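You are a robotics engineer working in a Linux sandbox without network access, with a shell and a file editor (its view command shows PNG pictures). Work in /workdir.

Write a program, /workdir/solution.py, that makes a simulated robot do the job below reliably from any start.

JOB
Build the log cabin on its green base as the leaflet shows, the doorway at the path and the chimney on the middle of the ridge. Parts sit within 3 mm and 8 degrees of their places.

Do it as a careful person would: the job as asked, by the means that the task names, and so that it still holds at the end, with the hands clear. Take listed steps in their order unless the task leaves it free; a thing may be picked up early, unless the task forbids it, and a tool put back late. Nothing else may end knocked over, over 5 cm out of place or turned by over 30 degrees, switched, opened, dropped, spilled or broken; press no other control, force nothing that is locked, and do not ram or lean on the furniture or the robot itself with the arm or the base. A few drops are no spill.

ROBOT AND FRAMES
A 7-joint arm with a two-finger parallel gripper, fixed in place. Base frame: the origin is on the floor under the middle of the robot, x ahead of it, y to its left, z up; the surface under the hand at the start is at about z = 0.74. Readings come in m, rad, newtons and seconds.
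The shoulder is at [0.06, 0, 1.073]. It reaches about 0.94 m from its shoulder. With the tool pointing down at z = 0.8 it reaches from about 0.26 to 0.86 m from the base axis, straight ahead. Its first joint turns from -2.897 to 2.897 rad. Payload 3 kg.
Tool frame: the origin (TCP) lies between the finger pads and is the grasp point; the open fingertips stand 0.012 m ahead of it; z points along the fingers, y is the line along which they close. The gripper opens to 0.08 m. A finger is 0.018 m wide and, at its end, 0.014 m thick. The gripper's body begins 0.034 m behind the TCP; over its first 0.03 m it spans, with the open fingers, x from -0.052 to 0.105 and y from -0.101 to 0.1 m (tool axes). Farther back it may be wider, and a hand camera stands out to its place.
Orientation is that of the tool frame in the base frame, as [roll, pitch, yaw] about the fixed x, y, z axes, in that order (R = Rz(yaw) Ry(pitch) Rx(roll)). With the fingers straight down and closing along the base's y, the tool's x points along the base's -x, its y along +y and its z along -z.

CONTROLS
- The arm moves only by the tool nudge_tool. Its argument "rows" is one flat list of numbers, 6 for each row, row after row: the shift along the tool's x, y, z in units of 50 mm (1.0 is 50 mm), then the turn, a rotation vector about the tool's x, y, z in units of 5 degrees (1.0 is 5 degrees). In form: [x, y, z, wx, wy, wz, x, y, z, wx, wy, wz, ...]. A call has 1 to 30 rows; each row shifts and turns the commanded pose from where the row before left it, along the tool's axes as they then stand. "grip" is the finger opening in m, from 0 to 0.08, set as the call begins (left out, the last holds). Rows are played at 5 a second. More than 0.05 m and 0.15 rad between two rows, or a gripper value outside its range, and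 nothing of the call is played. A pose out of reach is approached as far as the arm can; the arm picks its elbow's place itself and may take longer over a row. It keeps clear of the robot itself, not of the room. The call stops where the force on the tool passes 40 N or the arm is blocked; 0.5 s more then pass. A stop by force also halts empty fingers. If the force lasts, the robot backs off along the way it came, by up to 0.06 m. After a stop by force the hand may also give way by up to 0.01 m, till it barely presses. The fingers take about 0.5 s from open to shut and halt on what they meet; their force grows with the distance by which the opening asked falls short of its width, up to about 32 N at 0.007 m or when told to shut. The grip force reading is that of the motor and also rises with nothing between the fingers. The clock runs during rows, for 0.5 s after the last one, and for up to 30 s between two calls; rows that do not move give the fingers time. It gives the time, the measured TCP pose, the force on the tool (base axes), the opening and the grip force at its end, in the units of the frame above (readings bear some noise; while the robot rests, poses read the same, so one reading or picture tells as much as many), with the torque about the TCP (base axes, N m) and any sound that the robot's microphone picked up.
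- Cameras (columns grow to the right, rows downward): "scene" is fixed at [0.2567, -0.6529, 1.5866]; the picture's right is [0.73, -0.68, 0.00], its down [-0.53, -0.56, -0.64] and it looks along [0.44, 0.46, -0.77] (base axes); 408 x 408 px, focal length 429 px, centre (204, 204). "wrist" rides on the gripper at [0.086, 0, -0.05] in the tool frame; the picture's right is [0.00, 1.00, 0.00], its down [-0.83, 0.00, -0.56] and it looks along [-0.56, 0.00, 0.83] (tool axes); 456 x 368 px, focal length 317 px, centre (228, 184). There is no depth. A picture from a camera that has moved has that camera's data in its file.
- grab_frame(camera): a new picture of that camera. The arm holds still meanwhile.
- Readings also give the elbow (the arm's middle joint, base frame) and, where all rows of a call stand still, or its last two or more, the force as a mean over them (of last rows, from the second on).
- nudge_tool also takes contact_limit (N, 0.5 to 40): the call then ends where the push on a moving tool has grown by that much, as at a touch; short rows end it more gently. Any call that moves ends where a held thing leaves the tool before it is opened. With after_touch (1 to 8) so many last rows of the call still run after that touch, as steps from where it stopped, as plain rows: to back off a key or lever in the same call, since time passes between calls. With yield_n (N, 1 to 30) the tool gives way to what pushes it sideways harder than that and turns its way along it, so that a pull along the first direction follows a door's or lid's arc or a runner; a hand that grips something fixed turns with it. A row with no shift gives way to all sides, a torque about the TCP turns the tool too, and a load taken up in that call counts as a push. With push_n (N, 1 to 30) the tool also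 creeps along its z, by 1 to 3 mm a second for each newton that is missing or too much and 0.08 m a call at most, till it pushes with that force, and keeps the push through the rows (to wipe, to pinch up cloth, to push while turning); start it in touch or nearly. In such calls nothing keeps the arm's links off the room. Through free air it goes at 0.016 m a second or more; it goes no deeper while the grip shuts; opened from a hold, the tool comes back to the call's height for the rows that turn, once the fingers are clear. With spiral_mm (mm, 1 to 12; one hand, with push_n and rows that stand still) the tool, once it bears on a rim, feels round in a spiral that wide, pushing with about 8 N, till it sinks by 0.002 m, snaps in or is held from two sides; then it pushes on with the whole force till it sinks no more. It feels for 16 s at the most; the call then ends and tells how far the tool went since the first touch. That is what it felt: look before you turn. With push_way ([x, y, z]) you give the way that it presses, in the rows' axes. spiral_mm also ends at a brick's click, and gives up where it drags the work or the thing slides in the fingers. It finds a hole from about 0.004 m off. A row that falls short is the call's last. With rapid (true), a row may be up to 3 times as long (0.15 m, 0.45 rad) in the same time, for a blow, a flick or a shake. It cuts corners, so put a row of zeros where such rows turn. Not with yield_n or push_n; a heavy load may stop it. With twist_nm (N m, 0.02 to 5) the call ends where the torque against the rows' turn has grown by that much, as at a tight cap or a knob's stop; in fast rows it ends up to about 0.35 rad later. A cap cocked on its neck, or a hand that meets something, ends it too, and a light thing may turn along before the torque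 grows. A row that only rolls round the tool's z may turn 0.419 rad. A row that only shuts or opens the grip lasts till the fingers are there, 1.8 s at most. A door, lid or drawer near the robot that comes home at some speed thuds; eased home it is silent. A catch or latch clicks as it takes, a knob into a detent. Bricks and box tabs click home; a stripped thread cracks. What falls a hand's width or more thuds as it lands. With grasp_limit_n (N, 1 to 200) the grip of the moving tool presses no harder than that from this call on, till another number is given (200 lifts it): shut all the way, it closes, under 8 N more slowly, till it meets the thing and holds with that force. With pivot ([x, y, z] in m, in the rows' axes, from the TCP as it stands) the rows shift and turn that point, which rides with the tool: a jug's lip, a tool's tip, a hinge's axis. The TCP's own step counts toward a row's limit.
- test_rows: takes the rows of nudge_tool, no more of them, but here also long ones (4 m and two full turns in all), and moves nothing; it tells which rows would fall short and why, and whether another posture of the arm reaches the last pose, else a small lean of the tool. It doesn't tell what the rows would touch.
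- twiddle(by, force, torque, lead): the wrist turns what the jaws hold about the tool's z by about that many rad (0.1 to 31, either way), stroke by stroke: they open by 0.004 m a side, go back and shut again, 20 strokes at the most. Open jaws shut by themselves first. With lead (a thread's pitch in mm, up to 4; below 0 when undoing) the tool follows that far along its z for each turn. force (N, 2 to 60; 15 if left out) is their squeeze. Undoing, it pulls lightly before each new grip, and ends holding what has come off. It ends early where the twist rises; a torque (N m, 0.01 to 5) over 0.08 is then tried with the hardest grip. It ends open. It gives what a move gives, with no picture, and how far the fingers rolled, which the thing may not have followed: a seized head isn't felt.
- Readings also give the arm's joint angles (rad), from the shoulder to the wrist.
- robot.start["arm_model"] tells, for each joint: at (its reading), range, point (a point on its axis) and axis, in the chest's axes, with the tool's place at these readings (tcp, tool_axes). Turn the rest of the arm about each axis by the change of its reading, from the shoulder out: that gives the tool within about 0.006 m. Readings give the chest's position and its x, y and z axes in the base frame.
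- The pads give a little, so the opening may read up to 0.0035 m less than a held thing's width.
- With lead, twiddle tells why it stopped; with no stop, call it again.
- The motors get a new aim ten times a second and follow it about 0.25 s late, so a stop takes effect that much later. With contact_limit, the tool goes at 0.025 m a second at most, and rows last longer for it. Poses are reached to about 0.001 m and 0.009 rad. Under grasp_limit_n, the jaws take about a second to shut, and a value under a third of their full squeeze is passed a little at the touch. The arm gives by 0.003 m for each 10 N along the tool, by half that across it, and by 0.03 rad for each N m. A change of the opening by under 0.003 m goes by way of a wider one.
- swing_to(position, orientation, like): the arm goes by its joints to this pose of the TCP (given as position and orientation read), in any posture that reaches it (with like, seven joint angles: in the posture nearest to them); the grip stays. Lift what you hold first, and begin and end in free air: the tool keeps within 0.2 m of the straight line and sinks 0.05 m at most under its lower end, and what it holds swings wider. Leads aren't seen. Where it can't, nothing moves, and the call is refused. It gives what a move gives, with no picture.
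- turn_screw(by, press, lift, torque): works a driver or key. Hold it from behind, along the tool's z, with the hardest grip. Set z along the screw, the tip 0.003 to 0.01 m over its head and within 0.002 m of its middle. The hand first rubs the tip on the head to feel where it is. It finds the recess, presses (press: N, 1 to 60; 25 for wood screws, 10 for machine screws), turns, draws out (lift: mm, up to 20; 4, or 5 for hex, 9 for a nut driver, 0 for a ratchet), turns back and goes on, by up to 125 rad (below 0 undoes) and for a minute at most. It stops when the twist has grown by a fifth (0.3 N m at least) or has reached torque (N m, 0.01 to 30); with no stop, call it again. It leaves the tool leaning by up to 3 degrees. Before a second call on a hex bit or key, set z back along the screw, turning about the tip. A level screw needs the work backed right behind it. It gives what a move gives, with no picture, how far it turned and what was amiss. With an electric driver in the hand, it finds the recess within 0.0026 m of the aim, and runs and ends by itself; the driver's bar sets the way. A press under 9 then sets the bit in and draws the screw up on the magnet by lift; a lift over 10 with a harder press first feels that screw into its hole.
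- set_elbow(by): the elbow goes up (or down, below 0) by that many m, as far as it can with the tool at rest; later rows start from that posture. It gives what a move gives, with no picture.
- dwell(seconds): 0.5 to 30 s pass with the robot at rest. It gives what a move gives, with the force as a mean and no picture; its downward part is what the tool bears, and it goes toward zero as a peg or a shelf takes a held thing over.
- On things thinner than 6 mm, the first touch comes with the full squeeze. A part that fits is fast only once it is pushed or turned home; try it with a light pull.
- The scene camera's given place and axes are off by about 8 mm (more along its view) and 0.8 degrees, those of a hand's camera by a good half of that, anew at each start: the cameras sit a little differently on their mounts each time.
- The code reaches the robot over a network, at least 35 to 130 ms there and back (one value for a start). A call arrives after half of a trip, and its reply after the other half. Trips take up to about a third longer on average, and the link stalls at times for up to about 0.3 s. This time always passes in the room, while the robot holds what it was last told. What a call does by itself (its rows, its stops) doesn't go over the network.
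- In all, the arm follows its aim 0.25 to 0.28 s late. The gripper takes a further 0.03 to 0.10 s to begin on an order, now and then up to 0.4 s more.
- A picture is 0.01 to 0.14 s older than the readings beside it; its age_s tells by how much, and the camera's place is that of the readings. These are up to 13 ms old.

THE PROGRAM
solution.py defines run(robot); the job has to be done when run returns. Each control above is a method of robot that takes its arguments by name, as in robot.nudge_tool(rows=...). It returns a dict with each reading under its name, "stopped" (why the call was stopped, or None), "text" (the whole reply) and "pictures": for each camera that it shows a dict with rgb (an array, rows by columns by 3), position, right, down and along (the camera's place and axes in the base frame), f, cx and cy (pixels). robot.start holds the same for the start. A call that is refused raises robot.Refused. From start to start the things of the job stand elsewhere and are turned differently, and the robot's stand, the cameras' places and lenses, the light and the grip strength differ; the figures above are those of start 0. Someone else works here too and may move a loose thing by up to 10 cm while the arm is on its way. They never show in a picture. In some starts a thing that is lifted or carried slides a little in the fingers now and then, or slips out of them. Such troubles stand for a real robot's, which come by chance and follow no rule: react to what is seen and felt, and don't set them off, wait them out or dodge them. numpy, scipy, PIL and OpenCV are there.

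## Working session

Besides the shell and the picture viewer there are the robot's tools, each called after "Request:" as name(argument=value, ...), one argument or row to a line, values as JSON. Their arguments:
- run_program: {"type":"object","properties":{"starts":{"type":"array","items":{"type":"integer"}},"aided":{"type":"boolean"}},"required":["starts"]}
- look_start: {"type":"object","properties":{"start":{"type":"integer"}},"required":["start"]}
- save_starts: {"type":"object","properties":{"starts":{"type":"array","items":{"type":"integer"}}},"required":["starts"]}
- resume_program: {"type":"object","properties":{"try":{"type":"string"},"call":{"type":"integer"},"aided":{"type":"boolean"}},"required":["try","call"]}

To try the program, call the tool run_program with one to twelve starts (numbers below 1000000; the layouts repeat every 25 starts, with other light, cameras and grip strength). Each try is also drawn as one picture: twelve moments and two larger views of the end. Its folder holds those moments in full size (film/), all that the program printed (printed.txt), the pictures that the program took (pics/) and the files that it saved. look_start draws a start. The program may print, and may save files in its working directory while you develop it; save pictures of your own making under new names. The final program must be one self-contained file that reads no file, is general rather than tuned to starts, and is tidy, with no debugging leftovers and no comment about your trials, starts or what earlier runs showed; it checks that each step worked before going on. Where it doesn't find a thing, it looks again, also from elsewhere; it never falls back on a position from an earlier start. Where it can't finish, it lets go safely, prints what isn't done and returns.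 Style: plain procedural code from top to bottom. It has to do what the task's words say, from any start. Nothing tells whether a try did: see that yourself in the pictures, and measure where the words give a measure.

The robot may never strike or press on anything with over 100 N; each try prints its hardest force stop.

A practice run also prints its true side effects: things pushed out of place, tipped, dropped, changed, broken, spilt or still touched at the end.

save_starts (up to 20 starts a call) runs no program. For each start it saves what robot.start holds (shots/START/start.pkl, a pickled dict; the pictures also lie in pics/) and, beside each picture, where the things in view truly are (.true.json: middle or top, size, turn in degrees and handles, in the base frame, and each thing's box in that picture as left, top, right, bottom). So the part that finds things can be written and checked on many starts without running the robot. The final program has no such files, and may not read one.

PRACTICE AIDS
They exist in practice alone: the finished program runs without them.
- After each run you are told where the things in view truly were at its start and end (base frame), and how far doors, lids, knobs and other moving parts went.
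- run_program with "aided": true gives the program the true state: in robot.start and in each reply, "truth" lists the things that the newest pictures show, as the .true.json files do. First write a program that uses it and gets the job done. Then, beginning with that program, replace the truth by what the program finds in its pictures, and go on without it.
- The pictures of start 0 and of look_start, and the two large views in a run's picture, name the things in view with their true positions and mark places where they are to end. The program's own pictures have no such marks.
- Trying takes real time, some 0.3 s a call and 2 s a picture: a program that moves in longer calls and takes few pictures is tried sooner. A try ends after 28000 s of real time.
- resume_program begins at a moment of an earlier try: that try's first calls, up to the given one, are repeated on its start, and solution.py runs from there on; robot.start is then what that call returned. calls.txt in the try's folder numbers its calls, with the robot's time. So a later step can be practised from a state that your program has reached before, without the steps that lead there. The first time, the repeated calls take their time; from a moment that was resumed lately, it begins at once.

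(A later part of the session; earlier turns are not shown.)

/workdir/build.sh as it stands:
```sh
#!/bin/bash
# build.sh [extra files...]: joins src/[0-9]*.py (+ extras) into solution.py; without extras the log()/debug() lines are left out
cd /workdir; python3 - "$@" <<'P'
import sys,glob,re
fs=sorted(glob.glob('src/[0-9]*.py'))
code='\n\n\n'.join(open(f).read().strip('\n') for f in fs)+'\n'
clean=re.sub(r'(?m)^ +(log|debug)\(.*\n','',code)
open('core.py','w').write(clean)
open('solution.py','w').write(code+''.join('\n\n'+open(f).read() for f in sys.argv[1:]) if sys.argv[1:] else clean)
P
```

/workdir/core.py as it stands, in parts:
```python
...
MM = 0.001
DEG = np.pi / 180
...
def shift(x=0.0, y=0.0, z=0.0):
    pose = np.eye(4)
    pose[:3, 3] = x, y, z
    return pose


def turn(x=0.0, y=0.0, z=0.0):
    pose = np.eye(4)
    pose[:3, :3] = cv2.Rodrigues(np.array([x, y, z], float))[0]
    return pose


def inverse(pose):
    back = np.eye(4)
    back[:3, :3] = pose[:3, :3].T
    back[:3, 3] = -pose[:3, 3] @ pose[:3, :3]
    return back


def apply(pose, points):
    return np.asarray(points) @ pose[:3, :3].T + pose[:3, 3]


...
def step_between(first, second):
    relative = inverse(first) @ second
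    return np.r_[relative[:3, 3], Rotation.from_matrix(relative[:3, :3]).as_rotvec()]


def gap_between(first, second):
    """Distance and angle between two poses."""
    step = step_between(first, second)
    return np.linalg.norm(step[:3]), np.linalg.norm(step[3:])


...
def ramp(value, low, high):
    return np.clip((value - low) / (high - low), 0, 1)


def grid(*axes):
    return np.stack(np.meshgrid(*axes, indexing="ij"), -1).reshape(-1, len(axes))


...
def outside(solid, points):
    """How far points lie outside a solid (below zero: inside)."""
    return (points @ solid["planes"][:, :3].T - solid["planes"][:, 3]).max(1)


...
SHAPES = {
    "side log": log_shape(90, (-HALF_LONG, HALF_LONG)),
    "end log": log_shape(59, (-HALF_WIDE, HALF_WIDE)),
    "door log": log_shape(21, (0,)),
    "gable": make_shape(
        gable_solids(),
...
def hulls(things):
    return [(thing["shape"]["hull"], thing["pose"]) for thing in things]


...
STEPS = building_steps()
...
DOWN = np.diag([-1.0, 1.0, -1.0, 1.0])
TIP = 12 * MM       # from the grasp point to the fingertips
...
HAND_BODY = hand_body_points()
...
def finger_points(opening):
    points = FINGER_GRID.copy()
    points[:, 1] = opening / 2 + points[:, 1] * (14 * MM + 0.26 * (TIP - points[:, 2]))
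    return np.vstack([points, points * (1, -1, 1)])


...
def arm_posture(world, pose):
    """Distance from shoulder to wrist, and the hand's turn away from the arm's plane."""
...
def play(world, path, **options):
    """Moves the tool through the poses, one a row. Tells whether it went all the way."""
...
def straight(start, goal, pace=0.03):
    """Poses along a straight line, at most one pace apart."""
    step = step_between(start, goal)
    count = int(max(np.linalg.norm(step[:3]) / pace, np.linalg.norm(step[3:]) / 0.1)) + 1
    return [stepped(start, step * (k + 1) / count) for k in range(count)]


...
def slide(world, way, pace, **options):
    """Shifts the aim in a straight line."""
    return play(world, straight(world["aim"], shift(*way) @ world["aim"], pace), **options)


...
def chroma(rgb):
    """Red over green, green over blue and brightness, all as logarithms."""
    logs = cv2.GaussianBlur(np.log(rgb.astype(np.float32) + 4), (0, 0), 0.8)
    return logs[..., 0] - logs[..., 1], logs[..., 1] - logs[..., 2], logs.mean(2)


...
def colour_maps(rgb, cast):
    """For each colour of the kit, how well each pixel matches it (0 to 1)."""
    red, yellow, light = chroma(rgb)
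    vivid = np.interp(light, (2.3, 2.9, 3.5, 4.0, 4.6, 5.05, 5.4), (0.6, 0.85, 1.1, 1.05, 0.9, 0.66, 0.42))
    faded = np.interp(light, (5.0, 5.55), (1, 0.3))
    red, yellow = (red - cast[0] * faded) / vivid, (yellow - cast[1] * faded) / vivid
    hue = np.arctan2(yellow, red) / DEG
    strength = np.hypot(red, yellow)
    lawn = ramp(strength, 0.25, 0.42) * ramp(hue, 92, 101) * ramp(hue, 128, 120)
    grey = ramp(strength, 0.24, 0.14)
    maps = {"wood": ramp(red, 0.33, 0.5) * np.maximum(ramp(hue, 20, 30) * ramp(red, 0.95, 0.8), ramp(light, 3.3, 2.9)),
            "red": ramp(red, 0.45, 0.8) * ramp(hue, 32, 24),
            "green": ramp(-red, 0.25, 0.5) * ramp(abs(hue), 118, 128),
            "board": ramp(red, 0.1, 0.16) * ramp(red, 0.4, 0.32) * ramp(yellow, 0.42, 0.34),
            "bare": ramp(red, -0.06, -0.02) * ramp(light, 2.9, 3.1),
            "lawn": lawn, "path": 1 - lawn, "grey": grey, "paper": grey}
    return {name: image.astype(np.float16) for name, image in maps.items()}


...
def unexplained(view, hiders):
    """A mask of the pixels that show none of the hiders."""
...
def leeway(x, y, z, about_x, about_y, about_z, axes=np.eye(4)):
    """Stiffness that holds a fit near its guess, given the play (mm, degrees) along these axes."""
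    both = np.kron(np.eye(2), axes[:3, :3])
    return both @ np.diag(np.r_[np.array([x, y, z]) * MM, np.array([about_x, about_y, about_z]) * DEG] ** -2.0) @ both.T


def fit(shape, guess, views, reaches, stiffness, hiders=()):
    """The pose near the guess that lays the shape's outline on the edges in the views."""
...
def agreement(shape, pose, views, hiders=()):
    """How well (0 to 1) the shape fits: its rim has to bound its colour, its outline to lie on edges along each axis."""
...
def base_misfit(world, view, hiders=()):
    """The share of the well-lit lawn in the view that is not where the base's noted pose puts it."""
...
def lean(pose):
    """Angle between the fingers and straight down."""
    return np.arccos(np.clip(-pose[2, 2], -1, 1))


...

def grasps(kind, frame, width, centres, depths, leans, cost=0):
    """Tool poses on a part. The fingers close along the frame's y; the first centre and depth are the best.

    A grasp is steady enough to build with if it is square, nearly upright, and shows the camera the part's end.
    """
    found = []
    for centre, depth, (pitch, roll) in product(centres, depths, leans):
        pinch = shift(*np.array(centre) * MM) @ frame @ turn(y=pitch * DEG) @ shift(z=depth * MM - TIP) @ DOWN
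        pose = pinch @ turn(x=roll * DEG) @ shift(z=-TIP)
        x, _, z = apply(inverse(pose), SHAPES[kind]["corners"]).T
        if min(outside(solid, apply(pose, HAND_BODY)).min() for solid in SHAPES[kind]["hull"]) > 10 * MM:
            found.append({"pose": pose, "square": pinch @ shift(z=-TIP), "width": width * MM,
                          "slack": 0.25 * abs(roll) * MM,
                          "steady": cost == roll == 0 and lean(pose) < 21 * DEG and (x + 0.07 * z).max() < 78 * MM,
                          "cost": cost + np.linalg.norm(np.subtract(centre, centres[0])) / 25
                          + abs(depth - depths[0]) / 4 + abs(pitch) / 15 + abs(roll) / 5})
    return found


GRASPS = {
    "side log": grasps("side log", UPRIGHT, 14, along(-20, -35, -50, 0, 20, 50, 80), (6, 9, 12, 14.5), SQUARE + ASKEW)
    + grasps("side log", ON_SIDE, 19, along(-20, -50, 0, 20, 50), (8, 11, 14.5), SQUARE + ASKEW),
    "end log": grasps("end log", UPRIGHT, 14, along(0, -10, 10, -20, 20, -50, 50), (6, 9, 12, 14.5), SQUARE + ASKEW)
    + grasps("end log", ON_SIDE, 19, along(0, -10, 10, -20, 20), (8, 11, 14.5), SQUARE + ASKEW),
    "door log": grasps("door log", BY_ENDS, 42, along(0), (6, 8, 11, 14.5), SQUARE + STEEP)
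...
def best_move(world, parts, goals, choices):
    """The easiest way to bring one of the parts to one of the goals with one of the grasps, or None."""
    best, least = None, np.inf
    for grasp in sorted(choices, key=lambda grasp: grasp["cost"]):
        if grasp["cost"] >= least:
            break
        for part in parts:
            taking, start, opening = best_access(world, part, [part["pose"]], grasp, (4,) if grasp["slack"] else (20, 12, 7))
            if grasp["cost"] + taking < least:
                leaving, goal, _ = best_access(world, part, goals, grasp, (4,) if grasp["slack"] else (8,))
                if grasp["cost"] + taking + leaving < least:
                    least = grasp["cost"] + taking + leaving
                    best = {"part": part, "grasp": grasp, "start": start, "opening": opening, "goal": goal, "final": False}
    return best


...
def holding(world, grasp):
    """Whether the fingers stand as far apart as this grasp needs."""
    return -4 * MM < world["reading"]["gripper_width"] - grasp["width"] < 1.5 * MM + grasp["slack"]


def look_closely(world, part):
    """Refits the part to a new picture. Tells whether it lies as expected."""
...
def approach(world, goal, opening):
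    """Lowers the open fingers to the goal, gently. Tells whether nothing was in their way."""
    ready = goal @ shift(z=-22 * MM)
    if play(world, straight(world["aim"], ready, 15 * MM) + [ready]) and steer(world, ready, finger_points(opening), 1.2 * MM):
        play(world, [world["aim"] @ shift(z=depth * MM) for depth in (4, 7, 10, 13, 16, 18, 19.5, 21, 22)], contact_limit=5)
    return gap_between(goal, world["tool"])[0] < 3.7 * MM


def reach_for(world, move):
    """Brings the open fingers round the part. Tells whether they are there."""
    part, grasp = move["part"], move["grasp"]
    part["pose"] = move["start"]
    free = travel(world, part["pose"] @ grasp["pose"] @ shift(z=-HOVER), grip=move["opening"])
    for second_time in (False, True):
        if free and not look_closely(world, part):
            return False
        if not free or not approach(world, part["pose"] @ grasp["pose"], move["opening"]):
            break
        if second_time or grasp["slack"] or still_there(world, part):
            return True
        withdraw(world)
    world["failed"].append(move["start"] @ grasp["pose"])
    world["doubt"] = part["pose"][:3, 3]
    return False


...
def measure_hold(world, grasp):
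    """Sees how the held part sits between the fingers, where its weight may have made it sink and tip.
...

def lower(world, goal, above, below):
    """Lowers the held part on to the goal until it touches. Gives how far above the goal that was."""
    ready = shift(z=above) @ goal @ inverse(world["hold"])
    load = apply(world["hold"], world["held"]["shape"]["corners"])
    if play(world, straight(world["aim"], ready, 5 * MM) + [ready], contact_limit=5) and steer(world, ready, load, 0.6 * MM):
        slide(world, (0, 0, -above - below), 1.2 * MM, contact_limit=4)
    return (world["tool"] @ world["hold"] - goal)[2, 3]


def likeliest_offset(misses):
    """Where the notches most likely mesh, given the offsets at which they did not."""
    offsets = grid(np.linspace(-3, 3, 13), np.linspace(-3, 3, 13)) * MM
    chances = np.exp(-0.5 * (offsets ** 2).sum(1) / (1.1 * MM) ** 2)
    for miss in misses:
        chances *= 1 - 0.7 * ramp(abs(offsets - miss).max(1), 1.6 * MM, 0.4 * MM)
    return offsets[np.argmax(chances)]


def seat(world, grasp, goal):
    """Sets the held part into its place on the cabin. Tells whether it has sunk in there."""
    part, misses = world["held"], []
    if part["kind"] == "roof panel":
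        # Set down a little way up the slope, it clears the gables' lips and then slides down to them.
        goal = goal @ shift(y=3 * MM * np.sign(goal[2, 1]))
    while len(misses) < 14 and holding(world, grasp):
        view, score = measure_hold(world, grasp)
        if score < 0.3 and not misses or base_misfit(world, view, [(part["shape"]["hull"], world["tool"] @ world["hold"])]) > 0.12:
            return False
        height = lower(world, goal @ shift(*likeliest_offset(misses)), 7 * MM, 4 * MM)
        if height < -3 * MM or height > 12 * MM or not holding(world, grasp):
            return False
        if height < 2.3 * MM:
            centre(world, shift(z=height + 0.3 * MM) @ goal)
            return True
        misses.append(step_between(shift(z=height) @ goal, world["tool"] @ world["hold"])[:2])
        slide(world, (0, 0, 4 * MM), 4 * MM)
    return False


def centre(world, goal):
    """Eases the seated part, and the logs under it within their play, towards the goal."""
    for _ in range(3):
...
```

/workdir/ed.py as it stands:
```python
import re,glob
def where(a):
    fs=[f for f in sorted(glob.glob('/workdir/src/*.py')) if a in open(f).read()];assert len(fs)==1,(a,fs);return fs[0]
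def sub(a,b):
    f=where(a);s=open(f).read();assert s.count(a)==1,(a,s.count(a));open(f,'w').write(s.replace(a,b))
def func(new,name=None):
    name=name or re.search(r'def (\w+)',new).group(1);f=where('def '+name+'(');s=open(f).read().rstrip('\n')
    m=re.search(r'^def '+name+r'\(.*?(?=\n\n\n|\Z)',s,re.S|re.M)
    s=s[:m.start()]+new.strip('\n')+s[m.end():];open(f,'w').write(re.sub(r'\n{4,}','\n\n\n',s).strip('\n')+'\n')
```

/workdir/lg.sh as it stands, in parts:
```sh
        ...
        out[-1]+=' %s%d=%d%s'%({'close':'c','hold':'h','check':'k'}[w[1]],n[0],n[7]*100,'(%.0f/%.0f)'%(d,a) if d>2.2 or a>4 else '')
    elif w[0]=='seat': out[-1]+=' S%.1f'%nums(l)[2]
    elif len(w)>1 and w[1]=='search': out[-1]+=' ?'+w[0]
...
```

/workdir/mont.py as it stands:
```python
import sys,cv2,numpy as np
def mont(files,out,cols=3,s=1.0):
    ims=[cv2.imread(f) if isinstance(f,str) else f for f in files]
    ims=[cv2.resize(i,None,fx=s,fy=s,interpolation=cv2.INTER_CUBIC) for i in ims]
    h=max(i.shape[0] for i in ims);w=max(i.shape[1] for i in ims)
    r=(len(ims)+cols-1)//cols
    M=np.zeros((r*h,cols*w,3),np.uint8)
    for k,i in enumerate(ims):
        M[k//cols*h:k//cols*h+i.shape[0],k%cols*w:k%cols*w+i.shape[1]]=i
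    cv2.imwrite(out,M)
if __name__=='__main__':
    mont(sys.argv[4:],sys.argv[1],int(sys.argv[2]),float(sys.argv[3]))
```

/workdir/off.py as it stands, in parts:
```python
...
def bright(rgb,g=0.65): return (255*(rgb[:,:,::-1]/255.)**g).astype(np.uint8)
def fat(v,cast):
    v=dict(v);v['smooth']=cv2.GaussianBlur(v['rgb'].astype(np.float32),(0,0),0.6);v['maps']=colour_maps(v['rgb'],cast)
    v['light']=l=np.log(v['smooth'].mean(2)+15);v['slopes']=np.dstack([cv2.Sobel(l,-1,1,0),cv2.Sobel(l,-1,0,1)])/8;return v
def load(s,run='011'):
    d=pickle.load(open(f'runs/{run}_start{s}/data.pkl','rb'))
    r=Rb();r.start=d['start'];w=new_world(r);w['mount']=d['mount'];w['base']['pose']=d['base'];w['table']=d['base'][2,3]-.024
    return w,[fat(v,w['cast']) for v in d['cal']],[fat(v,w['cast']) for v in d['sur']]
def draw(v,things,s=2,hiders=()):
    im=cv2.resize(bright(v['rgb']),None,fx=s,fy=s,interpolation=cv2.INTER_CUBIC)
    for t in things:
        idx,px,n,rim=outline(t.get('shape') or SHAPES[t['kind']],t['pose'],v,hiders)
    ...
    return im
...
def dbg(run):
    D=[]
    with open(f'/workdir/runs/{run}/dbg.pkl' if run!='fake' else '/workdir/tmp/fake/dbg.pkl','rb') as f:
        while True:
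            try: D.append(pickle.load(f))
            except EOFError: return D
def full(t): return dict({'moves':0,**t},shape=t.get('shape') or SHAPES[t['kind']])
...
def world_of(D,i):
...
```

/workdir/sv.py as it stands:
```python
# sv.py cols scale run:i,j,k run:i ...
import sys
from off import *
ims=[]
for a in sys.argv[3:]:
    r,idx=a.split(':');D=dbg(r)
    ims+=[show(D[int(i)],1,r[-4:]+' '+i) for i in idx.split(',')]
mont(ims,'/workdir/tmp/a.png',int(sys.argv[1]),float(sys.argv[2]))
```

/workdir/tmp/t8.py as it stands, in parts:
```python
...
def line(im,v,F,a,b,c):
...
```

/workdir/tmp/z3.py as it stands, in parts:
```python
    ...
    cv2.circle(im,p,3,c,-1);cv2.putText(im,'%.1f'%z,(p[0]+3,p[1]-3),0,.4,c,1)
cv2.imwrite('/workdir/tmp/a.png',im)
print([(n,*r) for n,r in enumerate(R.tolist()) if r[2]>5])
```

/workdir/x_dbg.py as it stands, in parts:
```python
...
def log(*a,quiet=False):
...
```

```bash
cd /workdir; cat runs/024_start40/log.txt; cat > tmp/z4.py <<'E'
import sys
sys.path.insert(0,'/workdir')
from off import *
D=dbg('021_start40');d=D[4];V=pickle.load(open('runs/024_start40/v.pkl','rb'))
hold=inverse(d['view']['tool'])@d['part']['pose'];b=d['base'];sh=SHAPES['door log']
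im=np.full((540,540,3),255,np.uint8)
for k in range(-3,4):
    cv2.line(im,(270+k*90,0),(270+k*90,640),(220,220,220));cv2.line(im,(0,270+k*90),(640,270+k*90),(220,220,220))
s='';ims=[]
for n,v in enumerate(V):
    v['camera']=v['nominal']@d['mount'];v=fat(v,d['cast'])
    p=fit(sh,v['tool']@hold,[v],(4,3,2),leeway(.2,.5,3,.1,1,.3,inverse(hold)))
    b=fit(SHAPES['base'],b,[v],(8,6,3,2),leeway(5,5,.001,.001,.001,.5),[(sh['solids'],p)])
    x,y,z=(inverse(b@shift(*STEPS[0][1][:3,3]))@p)[:3,3]/MM
    if n%4==0 or n>=40: s+=' %d b(%.1f %.1f)'%(n,*(inverse(d['base']@shift(*STEPS[0][1][:3,3]))@b@STEPS[0][1])[:2,3]/MM)
    if n<40:
        z=7.4-v['rel'][2];q=(int(270+x*90),int(270+y*90));c=(0,160,0) if z<2 else (0,0,200) if z>4.3 else (200,0,0)
        cv2.circle(im,q,3,c,-1);cv2.putText(im,'%.1f'%z,(q[0]+3,q[1]-3),0,.4,c,1)
    if n>=50: ims.append(cv2.resize(bright(v['rgb'])[233:,110:335],(300,180)))
print(s)
ims=(ims+[np.zeros((180,300,3),np.uint8)]*6)[:6]
cv2.imwrite('/workdir/tmp/a.png',np.hstack([im,np.vstack(ims[:3]),np.vstack(ims[3:])]))
E
python3 tmp/z4.py
```

```text
wipe (-0.6, -1.0, 3.0) (-0.0, 0.1, 5.6)
wipe (0.4, 0.5, 4.1) (0.2, 0.0, 4.2) (0.3, -0.1, 4.1) (1.5, 0.2, 3.1) (2.3, 0.9, 2.9) (-1.2, 1.9, 3.2) (-1.3, -0.3, 3.2) (-1.1, -0.3, 3.3) (-0.6, -0.8, 3.1) (-0.1, -1.2, 3.1) (0.7, -1.4, 3.1)
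wipe (-1.3, -0.8, 3.0) (0.3, 0.0, 5.2)
wipe (-1.5, 0.3, 3.0) (0.5, 1.1, 6.7)
wipe (-1.1, -1.7, 1.6) (-0.4, -0.2, 4.0) (0.5, -0.1, 5.8)
wipe (2.9, 0.2, 2.7) (-0.4, 0.1, 7.6)
wipe (-0.3, -1.4, 2.8) (-0.5, -0.2, 4.0) (0.4, -0.2, 7.4)
wipe (0.3, 0.2, 4.0) (0.7, 0.2, 5.4)
wipe (0.2, -2.8, 2.7) (0.2, 0.7, 5.6)
wipe (-1.2, -0.4, 2.9) (-0.8, -0.6, 3.3) (0.9, 0.2, 6.4)
open 50 [0.7 -0.3 3.6]
open 51 [0.1 -0.2 3.5]
open 52 [-0.7 0.2 3.1]
 0 b(0.2 -0.1) 4 b(0.6 -0.1) 8 b(0.2 0.0) 12 b(0.6 0.1) 16 b(0.4 -0.1) 20 b(1.0 -0.3) 24 b(0.7 -0.2) 28 b(0.8 -0.1) 32 b(1.1 -0.4) 36 b(0.6 -0.4) 40 b(0.4 -0.3) 41 b(1.0 -0.3) 42 b(1.3 -0.3) 43 b(1.0 -0.4) 44 b(1.1 -0.3) 45 b(1.0 -0.5) 46 b(0.8 -0.3) 47 b(1.3 -0.5) 48 b(1.6 -0.4) 49 b(1.8 -0.6) 50 b(1.7 -0.5) 51 b(1.8 0.1) 52 b(2.4 -0.4)
```

View /workdir/tmp/a.png

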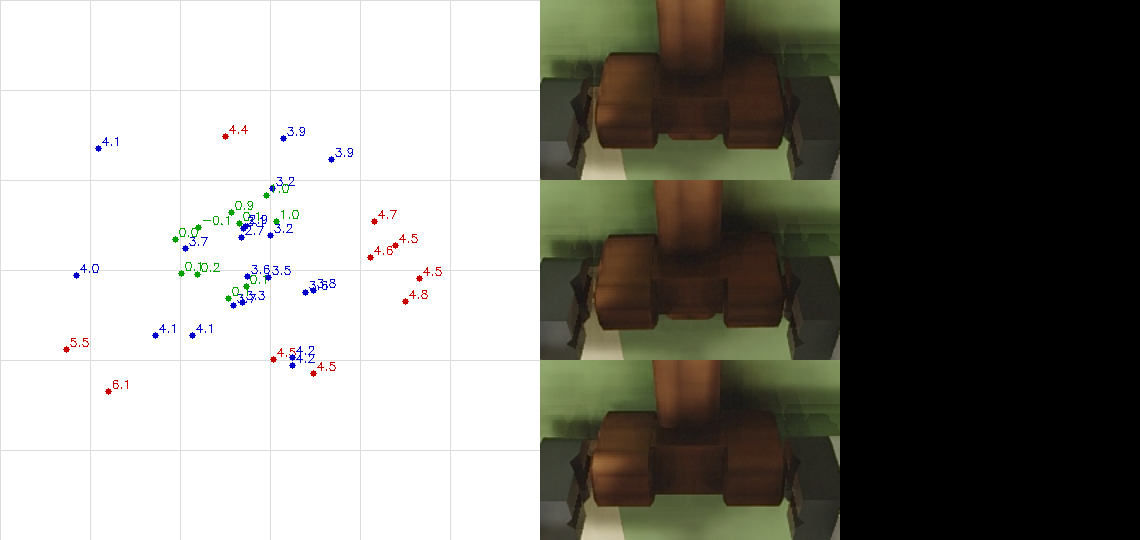

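```bash
cd /workdir
python3 sv.py 3 1.0 021_start31:7,4,102 021_start42:42,87 021_start38:7
```

```text
(no output)
```

View /workdir/tmp/a.png

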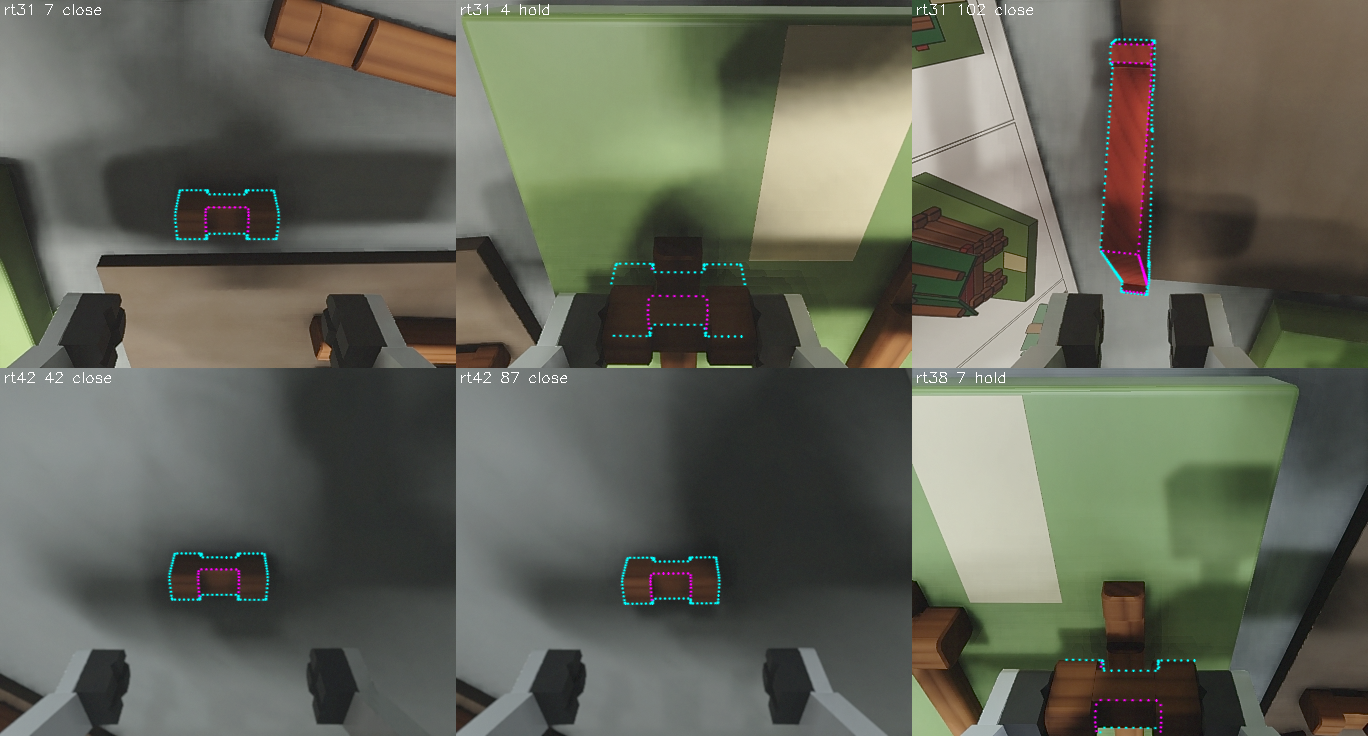

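```bash
cd /workdir; cat > tmp/z5.py <<'E'
import sys
sys.path.insert(0,'/workdir')
from off import *
bins=[2,2.7,3.0,3.3,3.6,4.0,4.5]
print(bins)
for r in sorted(glob.glob('runs/021*'))+['runs/017_start12','runs/017_start1','runs/017_start8']:
    D=dbg(r[5:]);W=[];B=[];G=[]
    for i,d in enumerate(D):
        if d['tag']=='close' and 'log' in d['part']['kind'] and gap_between(d['ref'],d['part']['pose'])[0]<.003:
            v=d['view'];red,yel,l=chroma(v['rgb']);red-=d['cast'][0];w=world_of(D,i)
            m=cv2.erode(1-unexplained(v,[(SHAPES[d['part']['kind']]['solids'],d['part']['pose'])]),np.ones((9,9)))&unexplained(v,v['fingers'])
            W.append(np.c_[red[m>0],l[m>0]][::5])
            free=cv2.erode(unexplained(v,v['fingers']+hulls(w['loose']+[w['base'],w['leaflet']])),np.ones((15,15)))
            m=cv2.erode(1-unexplained(v,hulls(w['boards'])),np.ones((25,25)))&free
            B.append(np.c_[red[m>0],l[m>0]][::7])
    s=r[9:]
    W,B=np.vstack(W),np.vstack(B)
    for a,b in zip(bins,bins[1:]):
        x=W[(W[:,1]>a)&(W[:,1]<=b),0];y=B[(B[:,1]>a)&(B[:,1]<=b),0]
        s+=' | '+('%2d %2d'%tuple(100*np.percentile(x,(10,50))) if len(x)>30 else '     ')+' / '+('%2d %2d'%tuple(100*np.percentile(y,(50,90))) if len(y)>100 else '     ')
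    print(s)
E
python3 tmp/z5.py
```

```text
[2, 2.7, 3.0, 3.3, 3.6, 4.0, 4.5]
start25 | 18 32 / 17 25 | 28 37 / 16 23 | 37 49 / 19 25 | 56 63 / 24 28 | 62 65 / 25 28 | 51 57 / 23 26
start31 | 18 28 / 16 24 | 29 38 / 17 23 | 41 51 / 18 24 | 56 62 / 23 27 | 61 64 / 23 27 | 52 58 / 22 25
start34 | 23 34 / 18 26 | 33 44 / 18 27 | 48 58 / 21 28 | 61 66 / 26 30 | 62 66 / 26 29 | 50 54 / 23 27
start37 | 28 38 / 20 27 | 41 49 / 21 27 | 56 64 / 26 30 | 64 68 / 26 29 | 58 64 / 25 28 | 51 54 / 22 25
start38 | 27 38 / 17 24 | 37 48 / 18 23 | 53 60 / 21 26 | 61 65 / 23 26 | 58 62 / 23 26 | 50 54 / 21 24
start39 | 18 26 /       | 30 38 / 19 26 | 39 50 / 20 26 | 55 62 / 24 29 | 62 65 / 24 27 | 51 56 / 22 25
start40 | 25 36 / 18 26 | 35 47 / 19 24 | 53 62 / 23 27 | 64 68 / 25 28 | 60 64 / 25 27 | 51 55 / 23 25
start42 | 12 20 / 11 18 | 23 34 / 14 20 | 41 51 / 19 24 | 56 63 / 23 27 | 62 65 / 25 27 | 53 58 / 24 27
start43 | 21 39 / 15 21 | 27 39 / 17 24 | 39 51 / 19 25 | 56 62 / 23 27 | 62 65 / 24 27 | 51 56 / 22 25
start45 | 16 32 / 11 17 | 24 34 / 14 19 | 37 49 / 17 23 | 56 62 / 23 27 | 61 65 / 24 27 | 52 58 / 23 26
start12 | 13 21 / 15 19 | 26 34 / 18 24 | 37 44 / 19 24 | 54 61 / 24 27 | 61 64 / 24 26 | 51 56 / 22 25
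start1 | 18 28 / 16 25 | 30 39 / 20 28 | 45 55 / 21 28 | 58 64 / 24 30 | 62 66 / 24 27 | 51 56 / 22 25
start8 | 23 36 / 15 24 | 48 57 / 20 29 | 61 67 / 25 30 | 65 69 / 25 28 | 57 63 / 25 27 | 50 53 / 21 24
```

```bash
cd /workdir; cp -r src tmp/src_021; python3 - <<'E'
from ed import *
sub('''    maps = {"wood": ramp(red, 0.33, 0.5) * np.maximum(ramp(hue, 20, 30) * ramp(red, 0.95, 0.8), ramp(light, 3.3, 2.9)),''',
'''    dark = ramp(light, 3.45, 2.75)
    maps = {"wood": ramp(red + 0.13 * dark, 0.33, 0.5) * np.maximum(ramp(hue, 20, 30) * ramp(red, 0.95, 0.8), ramp(light, 3.4, 3.1)),''')
E
./build.sh x_dbg.py; cat > tmp/z6.py <<'E'
import sys
sys.path.insert(0,'/workdir')
from off import *
import core
from multiprocessing import Pool
def one(r):
    D=dbg(r[5:]);out=[]
    for i,d in enumerate(D):
        if d['tag'] in('close','hold') and 'log' in d['part']['kind']:
            v=fat(d['view'],d['cast']);w=world_of(D,i);sh=SHAPES[d['part']['kind']]
            near=d['tag']=='close' and np.linalg.norm((v['tool']-d['part']['pose'])[2,3])<.025
            p=fit(sh,d['ref'] if d['score']<.3 else d['part']['pose'],[v],(3,2),leeway(1,1,1,1,1,1))
            out.append((r[-2:],i,d['part']['kind'][0]+('n' if near else d['tag'][0]),d['score'],agreement(sh,p,[v])))
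    return out
with Pool(4) as P: R=sum(P.map(one,sorted(glob.glob('runs/021*'))),[])
for t in sorted({r[2] for r in R}):
    a=np.array([r[3:] for r in R if r[2]==t]);print(t,len(a),np.percentile(a[:,0],(1,10,50)),np.percentile(a[:,1],(1,10,50)))
print([(r[0],r[1],r[2],round(r[3],2),round(float(r[4]),2)) for r in R if r[4]<.48].__repr__().replace('np.float64',''))
E
python3 tmp/z6.py
```

```text
dc 80 [0.16 0.28 0.76] [0.06 0.54 0.81]
dh 166 [0.16 0.48 0.64] [0.4  0.57 0.68]
dn 51 [0.39 0.47 0.71] [0.57 0.69 0.78]
ec 48 [0.65 0.72 0.81] [0.71 0.75 0.87]
eh 69 [0.5  0.62 0.73] [0.52 0.59 0.69]
en 40 [0.58 0.63 0.86] [0.72 0.79 0.88]
sc 77 [0.65 0.75 0.82] [0.62 0.74 0.83]
sh 87 [0.48 0.61 0.7 ] [0.57 0.65 0.72]
sn 68 [0.68 0.77 0.87] [0.82 0.84 0.87]
[('39', 6, 'dc', (0.03), 0.0), ('40', 100, 'dh', (0.44), 0.37), ('40', 101, 'dh', (0.43), 0.26), ('40', 102, 'dc', (0.19), 0.07), ('42', 90, 'dh', (0.41), 0.42), ('42', 109, 'sh', (0.44), 0.48)]
```

```bash
cd /workdir; cat > tmp/z7.py <<'E'
import sys
sys.path.insert(0,'/workdir')
from off import *
ims=[]
for r,L in (('31',[(102,24.2),(105,0)]),('38',[(87,24),(90,24),(93,21),(96,22),(102,22.8),(111,23),(114,0)]),('37',[(86,0),(97,6),(100,5.6),(103,9.3),(106,0)]),('25',[(64,5.8)])):
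    D=dbg('021_start'+r)
    for i,b in L:
        d=D[i];w=world_of(D,i);t=d['view']['tool']@shift(z=(50-b)*MM);P=apply(t,HAND_BODY)
        o={}
        for n in('leaflet','workbench'):
            c=np.min([outside(s,apply(inverse(w[n]['pose']),P)) for s in w[n]['shape']['hull']],0);o[n]=(round(c.min()/MM,1),HAND_BODY[c.argmin()]/MM)
        q=inverse(d['part']['pose'])@t
        print(r,i,b,*o['leaflet'],*o['workbench'],'z',(inverse(w['leaflet']['pose'])@t)[:3,2],'y',(inverse(w['leaflet']['pose'])@t)[:3,1],'rel',(q[:3,3]/MM).round(),q[:3,2],np.round(arm_posture(w,t),2))
        if i in(102,87) and (r,i)!=('38',102): ims.append(draw(d['view'],[w['leaflet'],d['part']],1))
    if r=='38': ims.append(draw(D[88]['view'],[w['leaflet']],1))
mont(ims,'tmp/a.png',3,1)
E
python3 tmp/z7.py; grep -h "^15 gable" runs/021_start3[18]/log.txt | cut -d' ' -f12-
```

```text
31 102 24.2 23.1 [ -20.  -101.   -39.5] 293.9 [106. -16. -59.] z [ 0.14 -0.02 -0.99] y [-0.99  0.09 -0.14] rel [-1.  7. 29.] [-0.01 -0.14 -0.99] [0.66 1.82]
31 105 0 8.1 [ 20.  101.  -39.5] 346.7 [-53.  36. -45.] z [ 0.14 -0.01 -0.99] y [ 0.99 -0.09  0.14] rel [-2. -2.  9.] [-0.    0.14 -0.99] [ 0.66 -1.32]
38 87 24 38.5 [ -20.  -101.   -39.5] 283.0 [106. -16. -59.] z [ 0.14 -0.   -0.99] y [-0.99  0.01 -0.14] rel [-1.  6. 31.] [ 0.   -0.14 -0.99] [0.68 1.68]
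38 90 24 38.4 [ 20.  101.  -39.5] 335.7 [ -55.    0. -290.] z [ 0.14  0.   -0.99] y [ 0.99 -0.01  0.14] rel [-2. -5. 32.] [-0.    0.14 -0.99] [ 0.68 -1.47]
38 93 21 29.9 [ -20.  -101.   -39.5] 302.4 [106. -16. -59.] z [ 0.13 -0.   -0.99] y [-0.99  0.01 -0.13] rel [18.  5. 16.] [-0.   -0.13 -0.99] [0.68 1.65]
38 96 22 32.2 [ -20.  -101.   -39.5] 265.5 [106. -16. -59.] z [ 0.14 -0.   -0.99] y [-0.99  0.01 -0.14] rel [-19.   4.  23.] [-0.   -0.14 -0.99] [0.69 1.7 ]
38 102 22.8 31.3 [ -20.  -101.   -39.5] 320.6 [106.  16. -59.] z [ 0.14 -0.34 -0.93] y [-0.99 -0.03 -0.13] rel [10.  5. 29.] [-0.34 -0.14 -0.93] [0.68 1.53]
38 111 23 50.6 [ 20.  101.  -39.5] 332.9 [ -55.    0. -130.] z [ 0.26 -0.   -0.97] y [ 0.97 -0.01  0.26] rel [ 0. -8. 28.] [ 0.    0.26 -0.97] [ 0.66 -1.45]
38 114 0 16.9 [ -20.  -101.   -39.5] 322.1 [106. -16. -59.] z [ 0.13 -0.   -0.99] y [-0.99  0.01 -0.13] rel [41.  3. -4.] [-0.   -0.13 -0.99] [0.69 1.63]
37 86 0 14.6 [ -20.  -101.   -39.5] 329.2 [106.  16. -59.] z [ 0.16 -0.49 -0.86] y [-0.99 -0.09 -0.14] rel [3. 2. 4.] [-0.5  -0.15 -0.86] [0.71 1.69]
37 97 6 230.7 [-53.  36. -45.] 7.5 [  20.  -101.   -39.5] z [ 0.1  -0.2  -0.97] y [-0.18  0.96 -0.22] rel [-70.   4.  19.] [ 0.   -0.32 -0.95] [0.7  0.91]
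37 100 5.6 222.9 [-53.  36. -45.] 6.7 [  30. -103.  -60.] z [ 0.41 -0.08 -0.91] y [-0.1   0.99 -0.14] rel [-33.   5.  19.] [ 0.34 -0.26 -0.91] [0.7  0.99]
37 103 9.3 231.5 [-53.  36. -45.] 11.9 [  20.  -101.   -39.5] z [ 0.1  -0.24 -0.96] y [-0.17  0.95 -0.26] rel [-70.   5.  19.] [ 0.01 -0.36 -0.93] [0.69 0.88]
37 106 0 233.8 [-53.  36. -45.] 3.9 [  30. -103.  -60.] z [ 0.4  -0.09 -0.91] y [-0.08  0.99 -0.13] rel [-49.   3.  17.] [ 0.33 -0.25 -0.91] [0.69 0.98]
25 64 5.8 7.7 [ -20.  -101.   -39.5] 730.3 [  30. -103. -112.] z [ 0.09  0.08 -0.99] y [-0.57  0.82  0.01] rel [-54.  -0.  16.] [ 0.17 -0.06 -0.98] [0.69 0.34]
grasp [0. 1.7 6.9] [0. -0.14 -0.99] 20 False
grasp [0. -1.7 6.9] [0. 0.14 -0.99] 20 False
grasp [0. 0. 7.] [0. 0. -1.] 34 True
grasp [0. 1.7 6.9] [0. -0.14 -0.99] 20 False
grasp [0. -1.7 6.9] [0. 0.14 -0.99] 20 False
grasp [20. 1.7 0.9] [0. -0.14 -0.99] 20 False
grasp [-20. 1.7 0.9] [0. -0.14 -0.99] 20 False
grasp [0. 3.1 6.6] [0. -0.26 -0.97] 22 False
grasp [2.4 1.7 6.5] [-0.34 -0.14 -0.93] 20 False
grasp [20. -1.7 0.9] [0. 0.14 -0.99] 20 False
grasp [-20. -1.7 0.9] [0. 0.14 -0.99] 20 False
grasp [0. -3.1 6.6] [0. 0.26 -0.97] 22 False
grasp [40. 1.7 -3.1] [0. -0.14 -0.99] 20 False
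grasp [0. 0. 7.] [0. 0. -1.] 34 True
```

View /workdir/tmp/a.png

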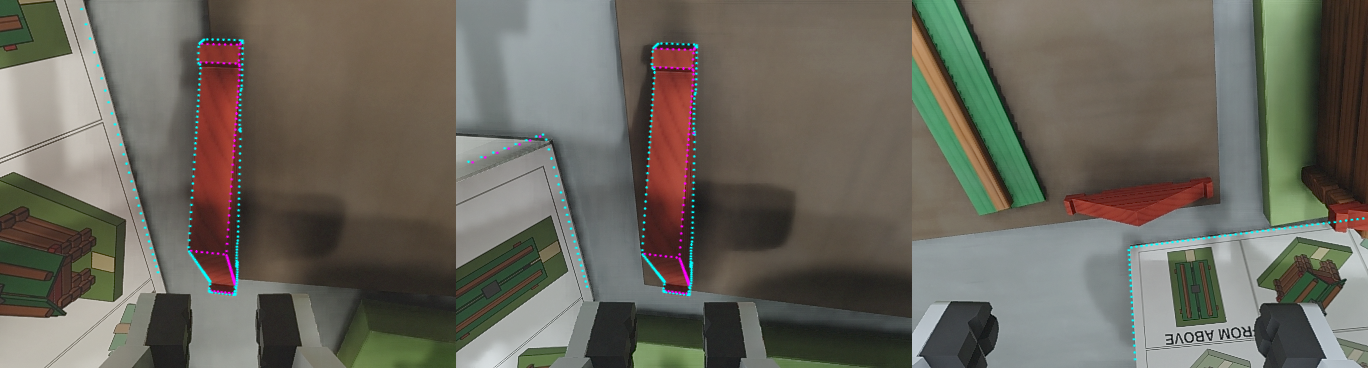

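```bash
cd /workdir; python3 - <<'E'
from ed import *
func('''def grasps(kind, frame, width, centres, depths, leans, cost=0):
    """Tool poses on a part. The fingers close along the frame's y; the first centre and depth are the best.

    A grasp is steady enough to build with if it is square, nearly upright, and shows the camera the part's end.
    The slack is what a grasp needs in extra opening where it is askew.
    """
    found, shape = [], SHAPES[kind]
    for centre, depth, (pitch, roll) in product(centres, depths, leans):
        square = shift(*np.array(centre) * MM) @ frame @ turn(y=pitch * DEG) @ shift(z=depth * MM) @ DOWN
        x, _, z = apply(inverse(square), shape["samples"][:, 0]).T
        covered = TIP - z[abs(x) < 9 * MM].min()
        pose = square @ shift(z=TIP - covered / 2) @ turn(x=roll * DEG) @ shift(z=covered / 2 - TIP)
        slack = covered * np.sin(abs(roll) * DEG)
        room = [min(outside(solid, apply(pose, points)).min() for solid in shape["hull"])
                for points in (HAND_BODY, finger_points((width + 5) * MM + slack))]
        x, _, z = apply(inverse(pose), shape["corners"]).T
        if room[0] > 10 * MM and room[1] > 0.5 * MM:
            found.append({"pose": pose, "square": square, "width": width * MM, "slack": slack,
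                          "steady": cost == roll == 0 and lean(pose) < 21 * DEG and (x + 0.07 * z).max() < 78 * MM,
                          "cost": cost + np.linalg.norm(np.subtract(centre, centres[0])) / 25
                          + abs(depth - depths[0]) / 4 + abs(pitch) / 15 + abs(roll) / 5})
    return found
''')
sub('''(4,) if grasp["slack"] else (20, 12, 7))''','''(5,) if grasp["slack"] else (20, 12, 7))''')
func('''def likeliest_offset(misses):
    """Where the notches most likely mesh, given the offsets at which they did not."""
    offsets = grid(np.linspace(-3, 3, 25), np.linspace(-3, 3, 25)) * MM
    chances = np.exp(-np.hypot(np.linalg.norm(offsets, axis=1), 0.7 * MM) / (0.6 * MM))
    for miss in misses:
        chances *= 1 - 0.5 * ramp(abs(offsets - miss).max(1), MM, 0.3 * MM)
    return offsets[np.argmax(chances)]


def rub(world, goal):
    """Rubs the held part lightly over the logs towards the goal, so that it sinks in where the notches mesh.

    Gives how far above the goal it ends.
    """
    world["aim"] = world["tool"]
    way = (goal - world["tool"] @ world["hold"])[:3, 3] * (1, 1, 0)
    path = straight(world["tool"], shift(*way) @ world["tool"], 0.25 * MM)
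    play(world, path + path[-1:] * 2, push_n=2, push_way=(-world["tool"][2, :3]).tolist())
    world["aim"] = world["tool"]
    if height_over(world, goal) < 3.2 * MM:
        slide(world, (0, 0, -7 * MM), 1.2 * MM, contact_limit=3)
    log("   rub", step_between(goal, world["tool"] @ world["hold"]) / U, world["reading"]["wrist_force"])
    return height_over(world, goal)
''','likeliest_offset')
sub('''def lower(world, goal, above, below):''','''def height_over(world, goal):
    return (world["tool"] @ world["hold"] - goal)[2, 3]


def lower(world, goal, above, below):''')
sub('''    return (world["tool"] @ world["hold"] - goal)[2, 3]


def likeliest''','''    return height_over(world, goal)


def likeliest''')
func('''def seat(world, grasp, goal):
    """Sets the held part into its place on the cabin. Tells whether it has sunk in there."""
    part, misses = world["held"], []
    notched = part["kind"] not in ("roof panel", "chimney")
    if part["kind"] == "roof panel":
        # Set down a little way up the slope, it clears the gables' lips and then slides down to them.
        goal = goal @ shift(y=3 * MM * np.sign(goal[2, 1]))
    for _ in range(8):
        view, score = measure_hold(world, grasp)
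        if score < 0.3 and not misses or base_misfit(world, view, [(part["shape"]["hull"], world["tool"] @ world["hold"])]) > 0.12:
            return False
        for stroke in range(4 if notched else 1):
            target = goal @ shift(*likeliest_offset(misses))
            height = rub(world, target) if stroke else lower(world, target, 7 * MM, 5 * MM)
            if height < -4 * MM or height > 12 * MM or not holding(world, grasp):
                return False
            if height < 2.3 * MM:
                centre(world, shift(z=height + 0.3 * MM) @ goal)
                return True
            misses.append(step_between(shift(z=height) @ goal, world["tool"] @ world["hold"])[:2])
        slide(world, (0, 0, 5 * MM), 5 * MM)
    return False
''')
sub('''        if free and not look_closely(world, part):
            return False
        if not free or not approach(''','''        if free and not look_closely(world, part):
            if world["doubt"] is None:
                return False
            break
        if not free or not approach(''')
E
sed -i "s/    elif w\[0\]=='seat': out\[-1\]+=' S%.1f'%nums(l)\[2\]/    elif w[0] in('seat','rub'): out[-1]+=' %s%.1f'%(w[0][0].upper(),nums(l)[2])\n    elif w[0]=='SHORT' and 'left the' in l: pass/" lg.sh
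./build.sh x_dbg.py; time python3 -c "
from core import *
print({k:len(v) for k,v in GRASPS.items()})"; cat tmp/t6.py; cat > tmp/pv.py <<'E'
import sys
sys.path.insert(0,'/workdir')
from off import *
def planview(w,hi=None,S=.5,extra=()):
    im=np.full((int(760*S),int(1300*S),3),255,np.uint8);L=inverse(w['leaflet']['pose'])
    def px(P): P=apply(L,P)/MM;return np.c_[(600-P[:,1])*S,(200-P[:,0])*S].astype(np.int32)
    for t in [w['workbench'],w['leaflet'],w['base']]+w['boards']+w['loose']+w['built']:
        for s in t['shape']['hull'][:2]: cv2.polylines(im,[cv2.convexHull(px(apply(t['pose'],s['corners'])))],True,(0,0,255) if t is hi else (0,0,0))
    for r in (.4,.86): cv2.circle(im,tuple(px(np.zeros((1,3)))[0].tolist()),int(r*1000*S),(200,150,0))
    for P in extra: cv2.polylines(im,[cv2.convexHull(px(P))],True,(0,160,0))
    return im
if __name__=='__main__':
    H=pickle.load(open('/workdir/tmp/hard.pkl','rb'))
    for k,(w,p) in H.items(): print(k,p['kind'],(inverse(w['leaflet']['pose'])@p['pose'])[:3].round(3).tolist())
    mont([planview(w,p) for w,p in H.values()],'/workdir/tmp/a.png',2,1)
E
python3 tmp/pv.py
```

```text
{'side log': 1231, 'end log': 1356, 'door log': 719, 'gable': 468, 'roof panel': 243, 'chimney': 228}
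import sys; sys.path.insert(0,'/workdir')
from off import *
def sim(s,w):
    out=[];t=time.time()
    while len(w['built'])<19:
        kind,place=STEPS[len(w['built'])]
        m=plan_move(w)
        if m is None:
            out.append(kind+' NONE');p=[p for p in w['loose'] if p['kind']==kind];p and (forget(w,p[0]),out.append(str((p[0]['pose'][:3,3]/MM).round())+str(p[0]['pose'][2,:3])))
        else:
            g=m['grasp']['pose'];T=m['start']@g
            if not m['final'] or m['grasp']['cost']>0: out.append('%s%d,%d/%d/r%d%s'%(m['part']['kind'][0],g[0,3]/MM,g[2,3]/MM,round(lean(T)/DEG),m['grasp']['slack']*4000,'' if m['final'] else '*'+'esu'[np.argmax(abs(m['goal'][2,:3]))]))
            m['part']['pose']=m['goal'];m['part']['moves']+=1
            if not m['final']: continue
            forget(w,m['part'])
        w['built'].append(make_thing(kind,w['base']['pose']@place))
    print(s,' '.join(out),round(time.time()-t,1),flush=True)
if __name__=='__main__':
  print({k:len(v) for k,v in GRASPS.items()})
  W=pickle.load(open('tmp/W.pkl','rb'))
  for s in STARTS:
    w,C,S=load(s);w['leaflet'],w['boards']=W[s];find_workbench(w,S)
    find_parts(w,S);print('   found',len(w['loose']));sim(s,w)
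2 gable [[0.142, -0.601, 0.787, -0.013], [0.99, 0.092, -0.109, -0.197], [-0.007, 0.794, 0.608, 0.019]]
5 chimney [[0.406, 0.029, -0.913, -0.32], [-0.914, 0.02, -0.405, -0.498], [0.007, 0.999, 0.034, 0.014]]
16 side log [[-0.455, -0.001, 0.89, -0.014], [0.89, -0.003, 0.455, 0.39], [0.002, 1.0, 0.003, 0.007]]
24 roof panel [[0.733, -0.68, -0.038, -0.099], [0.676, 0.733, -0.079, -0.433], [0.082, 0.032, 0.996, 0.017]]
real	0m1.712s
user	0m1.738s
sys	0m0.113s
```

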